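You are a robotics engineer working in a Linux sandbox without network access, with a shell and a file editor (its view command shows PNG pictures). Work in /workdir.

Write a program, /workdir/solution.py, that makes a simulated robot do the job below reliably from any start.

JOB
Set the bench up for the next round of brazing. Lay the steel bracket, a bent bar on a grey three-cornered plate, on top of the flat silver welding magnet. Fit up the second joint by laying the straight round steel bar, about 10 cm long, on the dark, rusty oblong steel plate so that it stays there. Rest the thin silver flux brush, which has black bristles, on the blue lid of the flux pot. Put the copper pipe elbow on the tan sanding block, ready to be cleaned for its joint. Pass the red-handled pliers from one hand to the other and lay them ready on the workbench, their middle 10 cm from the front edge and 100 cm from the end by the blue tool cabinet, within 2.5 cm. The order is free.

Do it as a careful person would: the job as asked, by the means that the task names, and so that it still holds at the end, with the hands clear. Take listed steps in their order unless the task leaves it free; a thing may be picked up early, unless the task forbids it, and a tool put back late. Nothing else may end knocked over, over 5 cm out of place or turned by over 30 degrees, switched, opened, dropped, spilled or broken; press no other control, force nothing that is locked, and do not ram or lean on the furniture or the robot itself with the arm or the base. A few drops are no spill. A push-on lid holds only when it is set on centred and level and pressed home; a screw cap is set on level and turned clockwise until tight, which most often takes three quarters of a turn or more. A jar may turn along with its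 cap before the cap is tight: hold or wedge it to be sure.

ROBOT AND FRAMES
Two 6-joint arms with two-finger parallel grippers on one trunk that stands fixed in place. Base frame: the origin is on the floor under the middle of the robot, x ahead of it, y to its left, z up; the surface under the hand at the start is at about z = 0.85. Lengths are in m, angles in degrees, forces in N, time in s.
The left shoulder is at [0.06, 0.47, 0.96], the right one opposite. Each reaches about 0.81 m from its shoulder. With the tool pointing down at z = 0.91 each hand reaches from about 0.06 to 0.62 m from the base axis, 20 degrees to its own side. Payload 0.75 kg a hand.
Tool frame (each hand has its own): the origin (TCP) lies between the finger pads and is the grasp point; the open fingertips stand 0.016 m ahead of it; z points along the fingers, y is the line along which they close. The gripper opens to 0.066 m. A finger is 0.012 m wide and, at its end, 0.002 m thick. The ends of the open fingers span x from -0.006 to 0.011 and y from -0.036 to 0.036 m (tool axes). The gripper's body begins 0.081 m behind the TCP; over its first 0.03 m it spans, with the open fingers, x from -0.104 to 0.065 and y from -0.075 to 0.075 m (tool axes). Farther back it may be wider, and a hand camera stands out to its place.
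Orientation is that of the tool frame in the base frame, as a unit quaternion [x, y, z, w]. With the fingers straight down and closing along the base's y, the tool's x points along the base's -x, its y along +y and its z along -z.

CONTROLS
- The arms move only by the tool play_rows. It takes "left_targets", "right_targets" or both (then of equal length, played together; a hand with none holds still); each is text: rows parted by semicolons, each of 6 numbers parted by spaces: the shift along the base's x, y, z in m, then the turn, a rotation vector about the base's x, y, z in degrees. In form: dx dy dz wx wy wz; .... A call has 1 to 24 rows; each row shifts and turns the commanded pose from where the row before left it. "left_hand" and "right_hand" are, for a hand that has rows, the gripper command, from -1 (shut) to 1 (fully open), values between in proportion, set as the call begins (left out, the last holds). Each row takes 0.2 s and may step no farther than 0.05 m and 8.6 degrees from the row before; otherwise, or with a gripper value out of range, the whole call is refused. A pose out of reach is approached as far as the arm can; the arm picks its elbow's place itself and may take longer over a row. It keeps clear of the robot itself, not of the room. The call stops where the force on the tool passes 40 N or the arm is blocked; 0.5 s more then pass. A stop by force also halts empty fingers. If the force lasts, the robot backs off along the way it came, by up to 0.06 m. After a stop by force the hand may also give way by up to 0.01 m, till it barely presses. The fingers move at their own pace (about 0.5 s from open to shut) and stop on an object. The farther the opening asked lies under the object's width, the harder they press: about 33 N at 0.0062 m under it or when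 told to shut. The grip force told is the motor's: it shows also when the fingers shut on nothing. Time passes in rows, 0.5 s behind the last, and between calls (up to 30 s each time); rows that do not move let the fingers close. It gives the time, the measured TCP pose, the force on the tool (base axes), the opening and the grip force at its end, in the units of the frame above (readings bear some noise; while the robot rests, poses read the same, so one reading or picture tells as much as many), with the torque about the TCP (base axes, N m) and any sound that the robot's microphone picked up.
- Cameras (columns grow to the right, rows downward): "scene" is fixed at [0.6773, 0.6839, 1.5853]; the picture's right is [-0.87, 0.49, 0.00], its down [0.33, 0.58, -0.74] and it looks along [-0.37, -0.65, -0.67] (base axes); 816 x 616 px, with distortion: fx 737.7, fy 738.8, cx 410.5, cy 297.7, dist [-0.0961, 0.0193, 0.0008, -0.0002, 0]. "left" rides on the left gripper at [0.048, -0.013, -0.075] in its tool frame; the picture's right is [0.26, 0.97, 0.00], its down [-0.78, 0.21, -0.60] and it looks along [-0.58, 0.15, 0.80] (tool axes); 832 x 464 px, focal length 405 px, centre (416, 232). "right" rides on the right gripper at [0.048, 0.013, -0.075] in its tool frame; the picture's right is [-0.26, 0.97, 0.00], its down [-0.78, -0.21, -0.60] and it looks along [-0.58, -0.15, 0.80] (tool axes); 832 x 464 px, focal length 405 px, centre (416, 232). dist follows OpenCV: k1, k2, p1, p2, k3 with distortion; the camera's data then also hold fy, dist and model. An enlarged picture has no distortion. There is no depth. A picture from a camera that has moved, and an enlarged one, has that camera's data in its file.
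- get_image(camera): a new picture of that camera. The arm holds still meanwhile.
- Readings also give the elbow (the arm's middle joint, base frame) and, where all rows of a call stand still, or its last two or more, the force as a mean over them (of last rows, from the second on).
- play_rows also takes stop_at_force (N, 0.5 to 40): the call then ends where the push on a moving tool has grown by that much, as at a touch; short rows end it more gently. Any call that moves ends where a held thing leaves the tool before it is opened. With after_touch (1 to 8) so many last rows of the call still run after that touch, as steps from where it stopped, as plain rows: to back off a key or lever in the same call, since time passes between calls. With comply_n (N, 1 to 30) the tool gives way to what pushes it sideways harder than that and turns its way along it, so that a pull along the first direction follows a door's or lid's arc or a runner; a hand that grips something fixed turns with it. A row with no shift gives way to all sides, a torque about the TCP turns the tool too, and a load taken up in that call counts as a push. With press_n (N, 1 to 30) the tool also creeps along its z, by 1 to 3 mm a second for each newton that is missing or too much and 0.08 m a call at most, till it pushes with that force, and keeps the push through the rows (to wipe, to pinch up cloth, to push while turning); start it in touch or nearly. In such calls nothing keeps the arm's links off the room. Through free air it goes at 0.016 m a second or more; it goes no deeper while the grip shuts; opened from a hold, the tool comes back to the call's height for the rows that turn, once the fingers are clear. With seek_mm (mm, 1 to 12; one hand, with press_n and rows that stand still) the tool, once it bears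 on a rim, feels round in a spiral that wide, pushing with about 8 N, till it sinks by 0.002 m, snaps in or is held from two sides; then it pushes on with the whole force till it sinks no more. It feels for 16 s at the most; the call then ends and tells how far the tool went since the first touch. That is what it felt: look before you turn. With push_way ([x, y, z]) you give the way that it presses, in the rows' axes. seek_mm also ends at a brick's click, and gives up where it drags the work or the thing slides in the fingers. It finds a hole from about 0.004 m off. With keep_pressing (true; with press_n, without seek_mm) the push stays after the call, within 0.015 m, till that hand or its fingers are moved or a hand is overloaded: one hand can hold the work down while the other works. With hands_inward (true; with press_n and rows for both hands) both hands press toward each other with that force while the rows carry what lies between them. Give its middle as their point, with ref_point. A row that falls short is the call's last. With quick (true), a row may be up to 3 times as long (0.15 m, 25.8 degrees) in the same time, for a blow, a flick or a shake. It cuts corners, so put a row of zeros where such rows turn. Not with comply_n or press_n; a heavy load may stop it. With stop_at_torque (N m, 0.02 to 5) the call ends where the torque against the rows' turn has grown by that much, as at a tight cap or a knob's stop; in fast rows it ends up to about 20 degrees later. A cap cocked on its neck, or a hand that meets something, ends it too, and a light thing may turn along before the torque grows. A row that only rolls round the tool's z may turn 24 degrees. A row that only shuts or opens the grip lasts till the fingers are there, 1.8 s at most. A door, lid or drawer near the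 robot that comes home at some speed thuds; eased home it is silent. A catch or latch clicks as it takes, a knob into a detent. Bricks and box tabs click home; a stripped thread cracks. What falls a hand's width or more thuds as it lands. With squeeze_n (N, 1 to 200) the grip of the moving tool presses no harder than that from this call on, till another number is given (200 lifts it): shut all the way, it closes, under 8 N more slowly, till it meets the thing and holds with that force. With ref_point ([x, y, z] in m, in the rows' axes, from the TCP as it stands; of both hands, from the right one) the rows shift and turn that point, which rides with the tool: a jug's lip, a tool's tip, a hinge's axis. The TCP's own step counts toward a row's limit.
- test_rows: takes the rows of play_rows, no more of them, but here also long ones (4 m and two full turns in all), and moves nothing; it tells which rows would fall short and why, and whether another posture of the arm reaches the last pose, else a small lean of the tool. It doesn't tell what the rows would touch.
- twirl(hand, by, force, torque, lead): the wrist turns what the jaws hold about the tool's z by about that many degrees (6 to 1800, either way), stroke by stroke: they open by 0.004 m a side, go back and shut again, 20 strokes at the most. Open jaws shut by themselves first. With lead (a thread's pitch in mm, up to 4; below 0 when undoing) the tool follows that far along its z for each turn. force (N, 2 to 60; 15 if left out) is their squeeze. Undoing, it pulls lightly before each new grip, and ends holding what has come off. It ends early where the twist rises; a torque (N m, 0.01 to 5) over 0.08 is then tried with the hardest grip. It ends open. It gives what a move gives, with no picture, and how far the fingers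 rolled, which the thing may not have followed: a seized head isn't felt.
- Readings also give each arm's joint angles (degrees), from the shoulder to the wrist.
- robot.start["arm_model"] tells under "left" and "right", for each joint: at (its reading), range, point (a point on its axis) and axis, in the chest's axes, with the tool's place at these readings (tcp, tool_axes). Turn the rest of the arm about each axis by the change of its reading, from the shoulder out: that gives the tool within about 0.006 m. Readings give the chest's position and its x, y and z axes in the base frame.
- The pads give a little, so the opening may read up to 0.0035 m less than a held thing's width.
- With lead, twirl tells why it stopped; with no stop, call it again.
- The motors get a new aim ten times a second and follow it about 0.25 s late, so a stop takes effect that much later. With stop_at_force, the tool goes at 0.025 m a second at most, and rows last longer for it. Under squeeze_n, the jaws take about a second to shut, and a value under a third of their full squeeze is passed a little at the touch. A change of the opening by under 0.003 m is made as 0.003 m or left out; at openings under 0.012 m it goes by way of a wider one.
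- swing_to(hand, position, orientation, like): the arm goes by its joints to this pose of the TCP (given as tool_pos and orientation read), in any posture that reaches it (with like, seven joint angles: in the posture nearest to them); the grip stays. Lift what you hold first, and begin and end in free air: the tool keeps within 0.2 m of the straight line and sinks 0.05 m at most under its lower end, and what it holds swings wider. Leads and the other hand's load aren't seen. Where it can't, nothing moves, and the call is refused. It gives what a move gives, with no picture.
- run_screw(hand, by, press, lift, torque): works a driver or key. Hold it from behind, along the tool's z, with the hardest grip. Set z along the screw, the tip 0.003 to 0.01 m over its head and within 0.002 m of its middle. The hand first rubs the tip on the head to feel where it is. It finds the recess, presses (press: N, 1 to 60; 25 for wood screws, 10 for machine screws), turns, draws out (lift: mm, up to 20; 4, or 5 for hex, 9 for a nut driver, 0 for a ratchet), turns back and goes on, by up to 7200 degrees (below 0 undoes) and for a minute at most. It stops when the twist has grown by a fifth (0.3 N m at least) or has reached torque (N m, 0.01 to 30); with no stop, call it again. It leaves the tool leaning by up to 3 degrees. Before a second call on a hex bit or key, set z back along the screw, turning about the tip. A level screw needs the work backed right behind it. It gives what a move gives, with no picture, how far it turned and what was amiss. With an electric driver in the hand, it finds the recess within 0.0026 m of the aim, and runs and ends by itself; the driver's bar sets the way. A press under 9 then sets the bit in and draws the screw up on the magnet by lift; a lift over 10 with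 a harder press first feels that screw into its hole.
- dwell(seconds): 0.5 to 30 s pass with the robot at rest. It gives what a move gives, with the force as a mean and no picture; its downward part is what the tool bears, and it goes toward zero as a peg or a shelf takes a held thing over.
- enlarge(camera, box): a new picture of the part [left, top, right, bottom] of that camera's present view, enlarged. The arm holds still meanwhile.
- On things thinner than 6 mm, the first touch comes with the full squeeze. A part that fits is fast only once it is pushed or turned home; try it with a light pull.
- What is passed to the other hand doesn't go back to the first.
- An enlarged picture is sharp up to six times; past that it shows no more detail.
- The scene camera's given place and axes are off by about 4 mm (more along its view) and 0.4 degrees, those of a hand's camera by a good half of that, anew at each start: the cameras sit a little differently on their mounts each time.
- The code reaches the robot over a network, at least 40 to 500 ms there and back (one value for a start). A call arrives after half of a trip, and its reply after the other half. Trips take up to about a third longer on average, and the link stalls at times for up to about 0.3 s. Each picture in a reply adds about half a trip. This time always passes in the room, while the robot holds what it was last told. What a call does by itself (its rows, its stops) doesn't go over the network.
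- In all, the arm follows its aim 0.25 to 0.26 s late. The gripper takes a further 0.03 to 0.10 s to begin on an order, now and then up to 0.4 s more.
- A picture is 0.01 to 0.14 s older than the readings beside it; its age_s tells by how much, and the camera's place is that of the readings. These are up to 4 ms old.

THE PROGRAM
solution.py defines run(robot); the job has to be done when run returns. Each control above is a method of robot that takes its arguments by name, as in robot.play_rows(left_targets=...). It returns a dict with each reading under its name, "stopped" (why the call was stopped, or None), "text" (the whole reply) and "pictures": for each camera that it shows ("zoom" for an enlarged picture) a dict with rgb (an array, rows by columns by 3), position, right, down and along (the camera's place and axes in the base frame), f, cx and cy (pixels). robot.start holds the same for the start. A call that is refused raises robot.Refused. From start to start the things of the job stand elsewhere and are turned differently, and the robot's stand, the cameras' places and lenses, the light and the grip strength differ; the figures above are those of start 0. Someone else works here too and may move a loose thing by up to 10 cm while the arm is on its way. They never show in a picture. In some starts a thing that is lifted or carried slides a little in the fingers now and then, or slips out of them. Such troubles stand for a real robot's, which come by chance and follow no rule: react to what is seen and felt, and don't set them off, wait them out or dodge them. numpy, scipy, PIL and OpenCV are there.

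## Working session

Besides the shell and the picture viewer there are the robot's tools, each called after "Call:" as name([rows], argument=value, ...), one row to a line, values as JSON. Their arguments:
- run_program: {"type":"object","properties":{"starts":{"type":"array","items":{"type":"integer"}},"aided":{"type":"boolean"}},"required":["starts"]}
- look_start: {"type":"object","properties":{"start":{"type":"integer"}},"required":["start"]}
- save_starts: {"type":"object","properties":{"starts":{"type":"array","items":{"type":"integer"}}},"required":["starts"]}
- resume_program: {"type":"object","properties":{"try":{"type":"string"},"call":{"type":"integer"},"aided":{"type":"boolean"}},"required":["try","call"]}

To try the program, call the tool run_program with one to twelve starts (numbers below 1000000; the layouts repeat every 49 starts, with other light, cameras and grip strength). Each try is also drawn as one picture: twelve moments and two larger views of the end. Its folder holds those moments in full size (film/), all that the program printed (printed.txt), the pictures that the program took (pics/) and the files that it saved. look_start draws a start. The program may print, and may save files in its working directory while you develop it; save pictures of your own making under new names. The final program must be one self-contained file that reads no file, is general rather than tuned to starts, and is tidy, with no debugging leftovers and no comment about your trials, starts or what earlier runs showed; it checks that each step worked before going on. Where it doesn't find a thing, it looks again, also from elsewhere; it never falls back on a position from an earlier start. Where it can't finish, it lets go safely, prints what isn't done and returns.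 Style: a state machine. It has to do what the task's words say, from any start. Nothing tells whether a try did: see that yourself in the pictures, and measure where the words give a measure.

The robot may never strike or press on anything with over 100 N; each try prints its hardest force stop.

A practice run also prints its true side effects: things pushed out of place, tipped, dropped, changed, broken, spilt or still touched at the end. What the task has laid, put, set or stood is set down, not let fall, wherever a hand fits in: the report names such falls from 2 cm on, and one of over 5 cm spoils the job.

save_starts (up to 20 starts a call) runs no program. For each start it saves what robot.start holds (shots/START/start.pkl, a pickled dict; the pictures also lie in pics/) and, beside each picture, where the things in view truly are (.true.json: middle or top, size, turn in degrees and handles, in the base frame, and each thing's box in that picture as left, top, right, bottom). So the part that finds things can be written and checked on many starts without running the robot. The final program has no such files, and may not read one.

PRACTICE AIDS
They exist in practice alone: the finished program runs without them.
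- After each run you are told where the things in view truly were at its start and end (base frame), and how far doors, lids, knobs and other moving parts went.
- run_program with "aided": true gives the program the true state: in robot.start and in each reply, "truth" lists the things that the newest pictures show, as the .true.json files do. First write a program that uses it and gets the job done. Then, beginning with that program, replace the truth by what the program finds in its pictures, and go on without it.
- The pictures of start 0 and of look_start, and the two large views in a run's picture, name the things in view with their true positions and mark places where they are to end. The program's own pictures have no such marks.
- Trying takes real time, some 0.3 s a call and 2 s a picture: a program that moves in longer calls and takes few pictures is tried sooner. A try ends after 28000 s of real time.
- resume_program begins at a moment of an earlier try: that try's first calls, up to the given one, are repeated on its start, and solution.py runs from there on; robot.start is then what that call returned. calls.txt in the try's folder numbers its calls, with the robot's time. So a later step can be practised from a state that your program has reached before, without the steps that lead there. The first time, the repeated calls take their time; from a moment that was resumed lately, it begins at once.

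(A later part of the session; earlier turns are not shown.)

Call:
run_program(starts=[55,50,51,53,54,56,57,58,60,62], aided=true)

```text
start 55: the program ran to its end; ended at 456 s after 247 calls; force stops 0; side effects: none; picture: runs/022_start55/film.png
truly, at the start (base frame, m): brazed steel bracket middle [0.347, -0.048, 0.855], turned -37.0 degrees; welding magnet top top [0.62, -0.01, 0.871], turned -120.0 degrees; round steel bar middle [0.375, 0.255, 0.853], turned 164.0 degrees; rusty steel plate middle [0.431, 0.371, 0.851], turned -6.0 degrees; flux brush middle [0.466, 0.18, 0.854], turned -75.0 degrees; flux pot lid middle [0.56, 0.15, 0.893], turned -90.0 degrees; copper elbow middle [0.662, 0.328, 0.862], turned 98.0 degrees; sanding block middle [0.69, 0.15, 0.865], turned 0.0 degrees; pliers middle [0.701, -0.154, 0.858], turned 0.0 degrees; workbench top top [0.65, 0.05, 0.85], turned -90.0 degrees; flux pot middle [0.56, 0.15, 0.873], turned -90.0 degrees; welding magnet middle [0.624, -0.013, 0.861], turned -90.0 degrees
truly, at the end (base frame, m): brazed steel bracket middle [0.609, -0.01, 0.876], turned -126.0 degrees; welding magnet top top [0.62, -0.01, 0.871], turned -120.0 degrees; round steel bar middle [0.427, 0.373, 0.856], turned 144.0 degrees; rusty steel plate middle [0.431, 0.371, 0.851], turned -6.0 degrees; flux brush middle [0.561, 0.148, 0.903], turned -62.0 degrees; flux pot lid middle [0.561, 0.149, 0.893], turned -90.0 degrees; copper elbow middle [0.692, 0.153, 0.892], turned 63.0 degrees; sanding block middle [0.69, 0.15, 0.865], turned 0.0 degrees; pliers middle [0.354, -0.059, 0.858], turned 81.0 degrees; workbench top top [0.65, 0.05, 0.85], turned -90.0 degrees
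truly, parts that move: vice screw bar turns from 0 (shut) to 200 (open) degrees: 0 at the start, 0 to 0 on the way, 0 at the end; vice jaw slides from 0 (shut) to 80 (open) mm: 0 at the start, 0 to 0 on the way, 0 at the end; gas knob turns from 0 (shut) to 180 (open) degrees: 0 at the start, 0 to 0 on the way, 0 at the end
The bench is set up.
goal [ 0.343  -0.0637  0.85  ] calls 247

start 50: the program ran to its end; ended at 370 s after 247 calls; force stops 0; side effects: none; picture: runs/022_start50/film.png
truly, at the start (base frame, m): brazed steel bracket middle [0.251, -0.123, 0.855], turned 108.0 degrees; welding magnet top top [0.44, -0.087, 0.871], turned -120.0 degrees; round steel bar middle [0.289, 0.323, 0.853], turned -108.0 degrees; rusty steel plate middle [0.422, 0.317, 0.851], turned -136.0 degrees; flux brush middle [0.246, 0.06, 0.854], turned -55.0 degrees; flux pot lid middle [0.38, 0.073, 0.893], turned -90.0 degrees; copper elbow middle [0.529, 0.262, 0.862], turned 80.0 degrees; sanding block middle [0.461, 0.078, 0.865], turned -95.0 degrees; pliers middle [0.396, -0.365, 0.858], turned 0.0 degrees; workbench top top [0.6, -0.1, 0.85], turned -90.0 degrees; flux pot middle [0.38, 0.073, 0.873], turned -90.0 degrees; welding magnet middle [0.444, -0.09, 0.861], turned -90.0 degrees; short bar offcut middle [0.595, 0.138, 0.853], turned -28.0 degrees; steel strip middle [0.617, 0.263, 0.915], turned -96.0 degrees; steel strip middle [0.615, 0.358, 0.915], turned -85.0 degrees; fire brick middle [0.64, 0.313, 0.882], turned -86.0 degrees
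truly, at the end (base frame, m): brazed steel bracket middle [0.438, -0.075, 0.876], turned 134.0 degrees; welding magnet top top [0.44, -0.087, 0.871], turned -120.0 degrees; round steel bar middle [0.427, 0.317, 0.856], turned -107.0 degrees; rusty steel plate middle [0.422, 0.317, 0.851], turned -136.0 degrees; flux brush middle [0.386, 0.07, 0.903], turned -70.0 degrees; flux pot lid middle [0.38, 0.073, 0.893], turned -90.0 degrees; copper elbow middle [0.462, 0.076, 0.892], turned 23.0 degrees; sanding block middle [0.462, 0.077, 0.865], turned -95.0 degrees; pliers middle [0.3, -0.215, 0.858], turned -50.0 degrees; workbench top top [0.6, -0.1, 0.85], turned -90.0 degrees; flux pot middle [0.38, 0.073, 0.873], turned -90.0 degrees; welding magnet middle [0.444, -0.09, 0.861], turned -90.0 degrees
truly, parts that move: gas knob turns from 0 (shut) to 180 (open) degrees: 0 at the start, 0 to 0 on the way, 0 at the end; igniter button slides from 0 (shut) to 6 (open) mm: -0 at the start, -0 to -0 on the way, -0 at the end
The bench is set up.
goal [ 0.296 -0.204  0.85 ] calls 247

start 51: the program ran to its end; ended at 373 s after 237 calls; force stops 0; side effects: none; picture: runs/022_start51/film.png
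truly, at the start (base frame, m): brazed steel bracket middle [0.294, -0.035, 0.855], turned 96.0 degrees; welding magnet top top [0.44, -0.055, 0.871], turned -120.0 degrees; round steel bar middle [0.247, 0.426, 0.853], turned 180.0 degrees; rusty steel plate middle [0.43, 0.381, 0.851], turned -11.0 degrees; flux brush middle [0.25, 0.125, 0.854], turned -90.0 degrees; flux pot lid middle [0.38, 0.105, 0.893], turned -90.0 degrees; copper elbow middle [0.491, 0.277, 0.862], turned 10.0 degrees; sanding block middle [0.489, 0.122, 0.865], turned 59.0 degrees; pliers middle [0.431, -0.166, 0.858], turned 0.0 degrees; workbench top top [0.6, -0.05, 0.85], turned -90.0 degrees; welding magnet middle [0.444, -0.058, 0.861], turned -90.0 degrees; flux pot middle [0.38, 0.105, 0.873], turned -90.0 degrees; short bar offcut middle [0.595, 0.17, 0.853], turned -28.0 degrees; steel strip middle [0.617, 0.295, 0.915], turned -96.0 degrees; steel strip middle [0.615, 0.39, 0.915], turned -85.0 degrees; fire brick middle [0.64, 0.345, 0.882], turned -86.0 degrees
truly, at the end (base frame, m): brazed steel bracket middle [0.44, -0.049, 0.876], turned 96.0 degrees; welding magnet top top [0.44, -0.055, 0.871], turned -120.0 degrees; round steel bar middle [0.433, 0.381, 0.856], turned -162.0 degrees; rusty steel plate middle [0.43, 0.381, 0.851], turned -11.0 degrees; flux brush middle [0.38, 0.103, 0.903], turned -87.0 degrees; flux pot lid middle [0.381, 0.104, 0.893], turned -90.0 degrees; copper elbow middle [0.485, 0.122, 0.892], turned 9.0 degrees; sanding block middle [0.489, 0.122, 0.865], turned 59.0 degrees; pliers middle [0.302, -0.154, 0.858], turned 91.0 degrees; workbench top top [0.6, -0.05, 0.85], turned -90.0 degrees; flux pot middle [0.381, 0.104, 0.873], turned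 -90.0 degrees; welding magnet middle [0.444, -0.058, 0.861], turned -90.0 degrees
truly, parts that move: gas knob turns from 0 (shut) to 180 (open) degrees: 0 at the start, 0 to 0 on the way, 0 at the end
The bench is set up.
goal [ 0.301  -0.1573  0.85  ] calls 237

start 53: the program ran to its end; ended at 387 s after 257 calls; force stops 0; side effects: none; picture: runs/022_start53/film.png
truly, at the start (base frame, m): brazed steel bracket middle [0.278, -0.228, 0.855], turned 26.0 degrees; welding magnet top top [0.44, -0.208, 0.871], turned -120.0 degrees; round steel bar middle [0.275, 0.127, 0.853], turned -110.0 degrees; rusty steel plate middle [0.419, 0.123, 0.851], turned 96.0 degrees; flux brush middle [0.242, -0.029, 0.854], turned -105.0 degrees; flux pot lid middle [0.38, -0.048, 0.893], turned -90.0 degrees; copper elbow middle [0.387, 0.023, 0.862], turned 91.0 degrees; sanding block middle [0.495, -0.043, 0.865], turned -111.0 degrees; pliers middle [0.458, -0.35, 0.858], turned 0.0 degrees; workbench top top [0.6, -0.1, 0.85], turned -90.0 degrees; flux pot middle [0.38, -0.048, 0.873], turned -90.0 degrees; welding magnet middle [0.444, -0.211, 0.861], turned -90.0 degrees; steel strip middle [0.617, 0.142, 0.915], turned -96.0 degrees; short bar offcut middle [0.595, 0.017, 0.853], turned -28.0 degrees; steel strip middle [0.615, 0.237, 0.915], turned -85.0 degrees; fire brick middle [0.64, 0.192, 0.882], turned -86.0 degrees
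truly, at the end (base frame, m): brazed steel bracket middle [0.443, -0.208, 0.876], turned 14.0 degrees; welding magnet top top [0.44, -0.208, 0.871], turned -120.0 degrees; round steel bar middle [0.418, 0.118, 0.856], turned -114.0 degrees; rusty steel plate middle [0.419, 0.123, 0.851], turned 96.0 degrees; flux brush middle [0.38, -0.049, 0.903], turned -105.0 degrees; flux pot lid middle [0.38, -0.047, 0.893], turned -90.0 degrees; copper elbow middle [0.497, -0.05, 0.892], turned 39.0 degrees; sanding block middle [0.496, -0.044, 0.865], turned -111.0 degrees; pliers middle [0.296, -0.209, 0.858], turned -51.0 degrees; workbench top top [0.6, -0.1, 0.85], turned -90.0 degrees; welding magnet middle [0.444, -0.211, 0.861], turned -90.0 degrees; flux pot middle [0.38, -0.047, 0.873], turned -90.0 degrees
truly, parts that move: gas knob turns from 0 (shut) to 180 (open) degrees: 0 at the start, 0 to 0 on the way, 0 at the end
The bench is set up.
goal [ 0.308  -0.2006  0.85  ] calls 257

start 54: the program ran to its end; ended at 394 s after 263 calls; force stops 0; side effects: none; picture: runs/022_start54/film.png
truly, at the start (base frame, m): brazed steel bracket middle [0.266, -0.101, 0.855], turned -123.0 degrees; welding magnet top top [0.44, -0.088, 0.871], turned -120.0 degrees; round steel bar middle [0.376, 0.179, 0.853], turned -22.0 degrees; rusty steel plate middle [0.432, 0.319, 0.851], turned 86.0 degrees; flux brush middle [0.255, 0.057, 0.854], turned -34.0 degrees; flux pot lid middle [0.38, 0.072, 0.893], turned -90.0 degrees; copper elbow middle [0.522, 0.215, 0.862], turned -52.0 degrees; sanding block middle [0.492, 0.046, 0.865], turned -165.0 degrees; pliers middle [0.455, -0.313, 0.858], turned 0.0 degrees; workbench top top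 [0.6, -0.1, 0.85], turned -90.0 degrees; welding magnet middle [0.444, -0.091, 0.861], turned -90.0 degrees; flux pot middle [0.38, 0.072, 0.873], turned -90.0 degrees; steel strip middle [0.617, 0.262, 0.915], turned -96.0 degrees; short bar offcut middle [0.595, 0.137, 0.853], turned -28.0 degrees; steel strip middle [0.615, 0.357, 0.915], turned -85.0 degrees; fire brick middle [0.64, 0.312, 0.882], turned -86.0 degrees
truly, at the end (base frame, m): brazed steel bracket middle [0.425, -0.09, 0.876], turned -105.0 degrees; welding magnet top top [0.44, -0.088, 0.871], turned -120.0 degrees; round steel bar middle [0.431, 0.319, 0.856], turned -54.0 degrees; rusty steel plate middle [0.432, 0.319, 0.851], turned 86.0 degrees; flux brush middle [0.381, 0.072, 0.903], turned -58.0 degrees; flux pot lid middle [0.381, 0.071, 0.893], turned -90.0 degrees; copper elbow middle [0.495, 0.049, 0.892], turned -44.0 degrees; sanding block middle [0.494, 0.045, 0.865], turned -165.0 degrees; pliers middle [0.293, -0.209, 0.858], turned -51.0 degrees; workbench top top [0.6, -0.1, 0.85], turned -90.0 degrees; flux pot middle [0.381, 0.071, 0.873], turned -90.0 degrees; welding magnet middle [0.444, -0.091, 0.861], turned -90.0 degrees
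The bench is set up.
goal [ 0.291  -0.2049  0.85  ] calls 263

start 56: the program ran to its end; ended at 357 s after 247 calls; force stops 0; side effects: none; picture: runs/022_start56/film.png
truly, at the start (base frame, m): brazed steel bracket middle [0.307, -0.148, 0.855], turned -81.0 degrees; welding magnet top top [0.44, -0.061, 0.871], turned -120.0 degrees; round steel bar middle [0.353, 0.366, 0.853], turned -137.0 degrees; rusty steel plate middle [0.42, 0.257, 0.851], turned 173.0 degrees; flux brush middle [0.25, 0.119, 0.854], turned -90.0 degrees; flux pot lid middle [0.38, 0.099, 0.893], turned -90.0 degrees; copper elbow middle [0.533, 0.241, 0.862], turned 170.0 degrees; sanding block middle [0.484, 0.078, 0.865], turned -96.0 degrees; pliers middle [0.453, -0.35, 0.858], turned 0.0 degrees; workbench top top [0.6, -0.1, 0.85], turned -90.0 degrees; flux pot middle [0.38, 0.099, 0.873], turned -90.0 degrees; welding magnet middle [0.444, -0.064, 0.861], turned -90.0 degrees; short bar offcut middle [0.595, 0.164, 0.853], turned -28.0 degrees; steel strip middle [0.617, 0.289, 0.915], turned -96.0 degrees; steel strip middle [0.615, 0.384, 0.915], turned -85.0 degrees; fire brick middle [0.64, 0.339, 0.882], turned -86.0 degrees
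truly, at the end (base frame, m): brazed steel bracket middle [0.438, -0.067, 0.876], turned -85.0 degrees; welding magnet top top [0.44, -0.061, 0.871], turned -120.0 degrees; round steel bar middle [0.422, 0.255, 0.856], turned -147.0 degrees; rusty steel plate middle [0.42, 0.257, 0.851], turned 173.0 degrees; flux brush middle [0.379, 0.097, 0.903], turned -94.0 degrees; flux pot lid middle [0.38, 0.099, 0.893], turned -90.0 degrees; copper elbow middle [0.478, 0.073, 0.892], turned 57.0 degrees; sanding block middle [0.486, 0.076, 0.865], turned -96.0 degrees; pliers middle [0.299, -0.208, 0.858], turned -51.0 degrees; workbench top top [0.6, -0.1, 0.85], turned -90.0 degrees; flux pot middle [0.38, 0.099, 0.873], turned -90.0 degrees; welding magnet middle [0.444, -0.064, 0.861], turned -90.0 degrees
truly, parts that move: gas knob turns from 0 (shut) to 180 (open) degrees: 0 at the start, 0 to 0 on the way, 0 at the end
The bench is set up.
goal [ 0.303  -0.2029  0.85  ] calls 247

start 57: the program ran to its end; ended at 504 s after 324 calls; force stops 0; side effects: none; picture: runs/022_start57/film.png
truly, at the start (base frame, m): brazed steel bracket middle [0.257, -0.071, 0.855], turned -71.0 degrees; welding magnet top top [0.539, -0.06, 0.871], turned -120.0 degrees; round steel bar middle [0.269, 0.313, 0.853], turned 82.0 degrees; rusty steel plate middle [0.451, 0.29, 0.851], turned -170.0 degrees; flux brush middle [0.238, 0.097, 0.854], turned 61.0 degrees; flux pot lid middle [0.479, 0.1, 0.893], turned -90.0 degrees; copper elbow middle [0.625, 0.185, 0.862], turned 55.0 degrees; sanding block middle [0.609, 0.1, 0.865], turned 0.0 degrees; pliers middle [0.627, -0.196, 0.858], turned 0.0 degrees; workbench top top [0.6, 0.0,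 0.85], turned -90.0 degrees; welding magnet middle [0.543, -0.063, 0.861], turned -90.0 degrees; flux pot middle [0.479, 0.1, 0.873], turned -90.0 degrees; short bar offcut middle [0.694, 0.165, 0.853], turned -28.0 degrees
truly, at the end (base frame, m): brazed steel bracket middle [0.523, -0.061, 0.876], turned -105.0 degrees; welding magnet top top [0.539, -0.06, 0.871], turned -120.0 degrees; round steel bar middle [0.452, 0.291, 0.856], turned 50.0 degrees; rusty steel plate middle [0.451, 0.29, 0.851], turned -170.0 degrees; flux brush middle [0.474, 0.102, 0.903], turned 91.0 degrees; flux pot lid middle [0.475, 0.097, 0.893], turned -83.0 degrees; copper elbow middle [0.613, 0.096, 0.892], turned 77.0 degrees; sanding block middle [0.611, 0.099, 0.865], turned 0.0 degrees; pliers middle [0.305, -0.101, 0.858], turned 60.0 degrees; workbench top top [0.6, 0.0, 0.85], turned -90.0 degrees; flux pot middle [0.475, 0.097, 0.873], turned -83.0 degrees
truly, parts that move: gas knob turns from 0 (shut) to 180 (open) degrees: 0 at the start, 0 to 0 on the way, 0 at the end
pick: the left hand has met no surface
The bench is set up.
goal [ 0.3    -0.1066  0.85  ] calls 324

start 58: the program ran to its end; ended at 448 s after 272 calls; force stops 0; side effects: none; picture: runs/022_start58/film.png
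truly, at the start (base frame, m): brazed steel bracket middle [0.322, -0.197, 0.855], turned -60.0 degrees; welding magnet top top [0.49, -0.19, 0.871], turned -120.0 degrees; round steel bar middle [0.375, 0.195, 0.853], turned 0.0 degrees; rusty steel plate middle [0.406, 0.097, 0.851], turned 108.0 degrees; flux brush middle [0.331, 0.003, 0.854], turned 97.0 degrees; flux pot lid middle [0.43, -0.03, 0.893], turned -90.0 degrees; copper elbow middle [0.535, 0.115, 0.862], turned 43.0 degrees; sanding block middle [0.532, -0.021, 0.865], turned 56.0 degrees; pliers middle [0.489, -0.478, 0.858], turned 0.0 degrees; workbench top top [0.65, -0.1, 0.85], turned -90.0 degrees; welding magnet middle [0.494, -0.193, 0.861], turned -90.0 degrees; flux pot middle [0.43, -0.03, 0.873], turned -90.0 degrees; steel strip middle [0.667, 0.16, 0.915], turned -96.0 degrees; short bar offcut middle [0.645, 0.035, 0.853], turned -28.0 degrees; steel strip middle [0.665, 0.255, 0.915], turned -85.0 degrees; fire brick middle [0.69, 0.21, 0.882], turned -86.0 degrees
truly, at the end (base frame, m): brazed steel bracket middle [0.49, -0.193, 0.876], turned -86.0 degrees; welding magnet top top [0.49, -0.19, 0.871], turned -120.0 degrees; round steel bar middle [0.407, 0.099, 0.856], turned -31.0 degrees; rusty steel plate middle [0.406, 0.097, 0.851], turned 108.0 degrees; flux brush middle [0.433, -0.027, 0.903], turned 57.0 degrees; flux pot lid middle [0.431, -0.028, 0.893], turned -90.0 degrees; copper elbow middle [0.532, -0.026, 0.892], turned 42.0 degrees; sanding block middle [0.533, -0.023, 0.865], turned 56.0 degrees; pliers middle [0.352, -0.209, 0.858], turned -60.0 degrees; workbench top top [0.65, -0.1, 0.85], turned -90.0 degrees; welding magnet middle [0.494, -0.193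, 0.861], turned -90.0 degrees; flux pot middle [0.431, -0.028, 0.873], turned -90.0 degrees
truly, parts that move: gas knob turns from 0 (shut) to 180 (open) degrees: 0 at the start, 0 to 0 on the way, 0 at the end; vice jaw slides from 0 (shut) to 80 (open) mm: 0 at the start, 0 to 0 on the way, 0 at the end; vice screw bar turns from 0 (shut) to 200 (open) degrees: 0 at the start, 0 to 0 on the way, 0 at the end
pick: the bracket is not where it was
The bench is set up.
goal [ 0.354  -0.1968  0.85  ] calls 272

start 60: the program ran to its end; ended at 396 s after 256 calls; force stops 0; side effects: none; picture: runs/022_start60/film.png
truly, at the start (base frame, m): brazed steel bracket middle [0.344, -0.135, 0.855], turned 5.0 degrees; welding magnet top top [0.502, -0.16, 0.871], turned -120.0 degrees; round steel bar middle [0.317, 0.237, 0.853], turned -45.0 degrees; rusty steel plate middle [0.439, 0.228, 0.851], turned 104.0 degrees; flux brush middle [0.235, 0.011, 0.854], turned 88.0 degrees; flux pot lid middle [0.442, 0.0, 0.893], turned -90.0 degrees; copper elbow middle [0.592, 0.143, 0.862], turned 82.0 degrees; sanding block middle [0.543, 0.013, 0.865], turned 119.0 degrees; pliers middle [0.331, -0.283, 0.858], turned 0.0 degrees; workbench top top [0.6, -0.1, 0.85], turned -90.0 degrees; welding magnet middle [0.506, -0.163, 0.861], turned -90.0 degrees; flux pot middle [0.442, 0.0, 0.873], turned -90.0 degrees; short bar offcut middle [0.657, 0.065, 0.853], turned -28.0 degrees; steel strip middle [0.679, 0.19, 0.915], turned -96.0 degrees
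truly, at the end (base frame, m): brazed steel bracket middle [0.502, -0.162, 0.876], turned -83.0 degrees; welding magnet top top [0.502, -0.16, 0.871], turned -120.0 degrees; round steel bar middle [0.439, 0.228, 0.856], turned -45.0 degrees; rusty steel plate middle [0.439, 0.228, 0.851], turned 104.0 degrees; flux brush middle [0.444, 0.003, 0.903], turned 79.0 degrees; flux pot lid middle [0.443, 0.002, 0.893], turned -90.0 degrees; copper elbow middle [0.542, 0.016, 0.892], turned 46.0 degrees; sanding block middle [0.543, 0.012, 0.865], turned 119.0 degrees; pliers middle [0.31, -0.202, 0.858], turned -49.0 degrees; workbench top top [0.6, -0.1, 0.85], turned -90.0 degrees; welding magnet middle [0.506, -0.163, 0.861], turned -90.0 degrees
The bench is set up.
goal [ 0.315  -0.1845  0.85  ] calls 256

start 62: the program ran to its end; ended at 441 s after 245 calls; force stops 0; side effects: none; picture: runs/022_start62/film.png
truly, at the start (base frame, m): brazed steel bracket middle [0.403, -0.166, 0.855], turned -69.0 degrees; welding magnet top top [0.617, -0.06, 0.871], turned -120.0 degrees; round steel bar middle [0.499, 0.16, 0.853], turned -173.0 degrees; rusty steel plate middle [0.551, 0.338, 0.851], turned 64.0 degrees; flux brush middle [0.346, 0.082, 0.854], turned 160.0 degrees; flux pot lid middle [0.557, 0.1, 0.893], turned -90.0 degrees; copper elbow middle [0.691, 0.194, 0.862], turned -46.0 degrees; sanding block middle [0.687, 0.1, 0.865], turned 0.0 degrees; pliers middle [0.691, -0.195, 0.858], turned 0.0 degrees; workbench top top [0.6, 0.0, 0.85], turned -90.0 degrees; flux pot middle [0.557, 0.1, 0.873], turned -90.0 degrees; welding magnet middle [0.621, -0.063, 0.861], turned -90.0 degrees
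truly, at the end (base frame, m): brazed steel bracket middle [0.6, -0.065, 0.876], turned -125.0 degrees; welding magnet top top [0.617, -0.06, 0.871], turned -120.0 degrees; round steel bar middle [0.553, 0.335, 0.856], turned -156.0 degrees; rusty steel plate middle [0.551, 0.338, 0.851], turned 64.0 degrees; flux brush middle [0.554, 0.102, 0.903], turned 139.0 degrees; flux pot lid middle [0.558, 0.099, 0.893], turned -90.0 degrees; copper elbow middle [0.69, 0.096, 0.892], turned -49.0 degrees; sanding block middle [0.691, 0.097, 0.865], turned 0.0 degrees; pliers middle [0.304, -0.094, 0.858], turned 70.0 degrees; workbench top top [0.6, 0.0, 0.85], turned -90.0 degrees
truly, parts that move: gas knob turns from 0 (shut) to 180 (open) degrees: 0 at the start, 0 to 0 on the way, 0 at the end; igniter button slides from 0 (shut) to 6 (open) mm: -0 at the start, -0 to -0 on the way, -0 at the end
The bench is set up.
goal [ 0.296  -0.0895  0.85  ] calls 245
```

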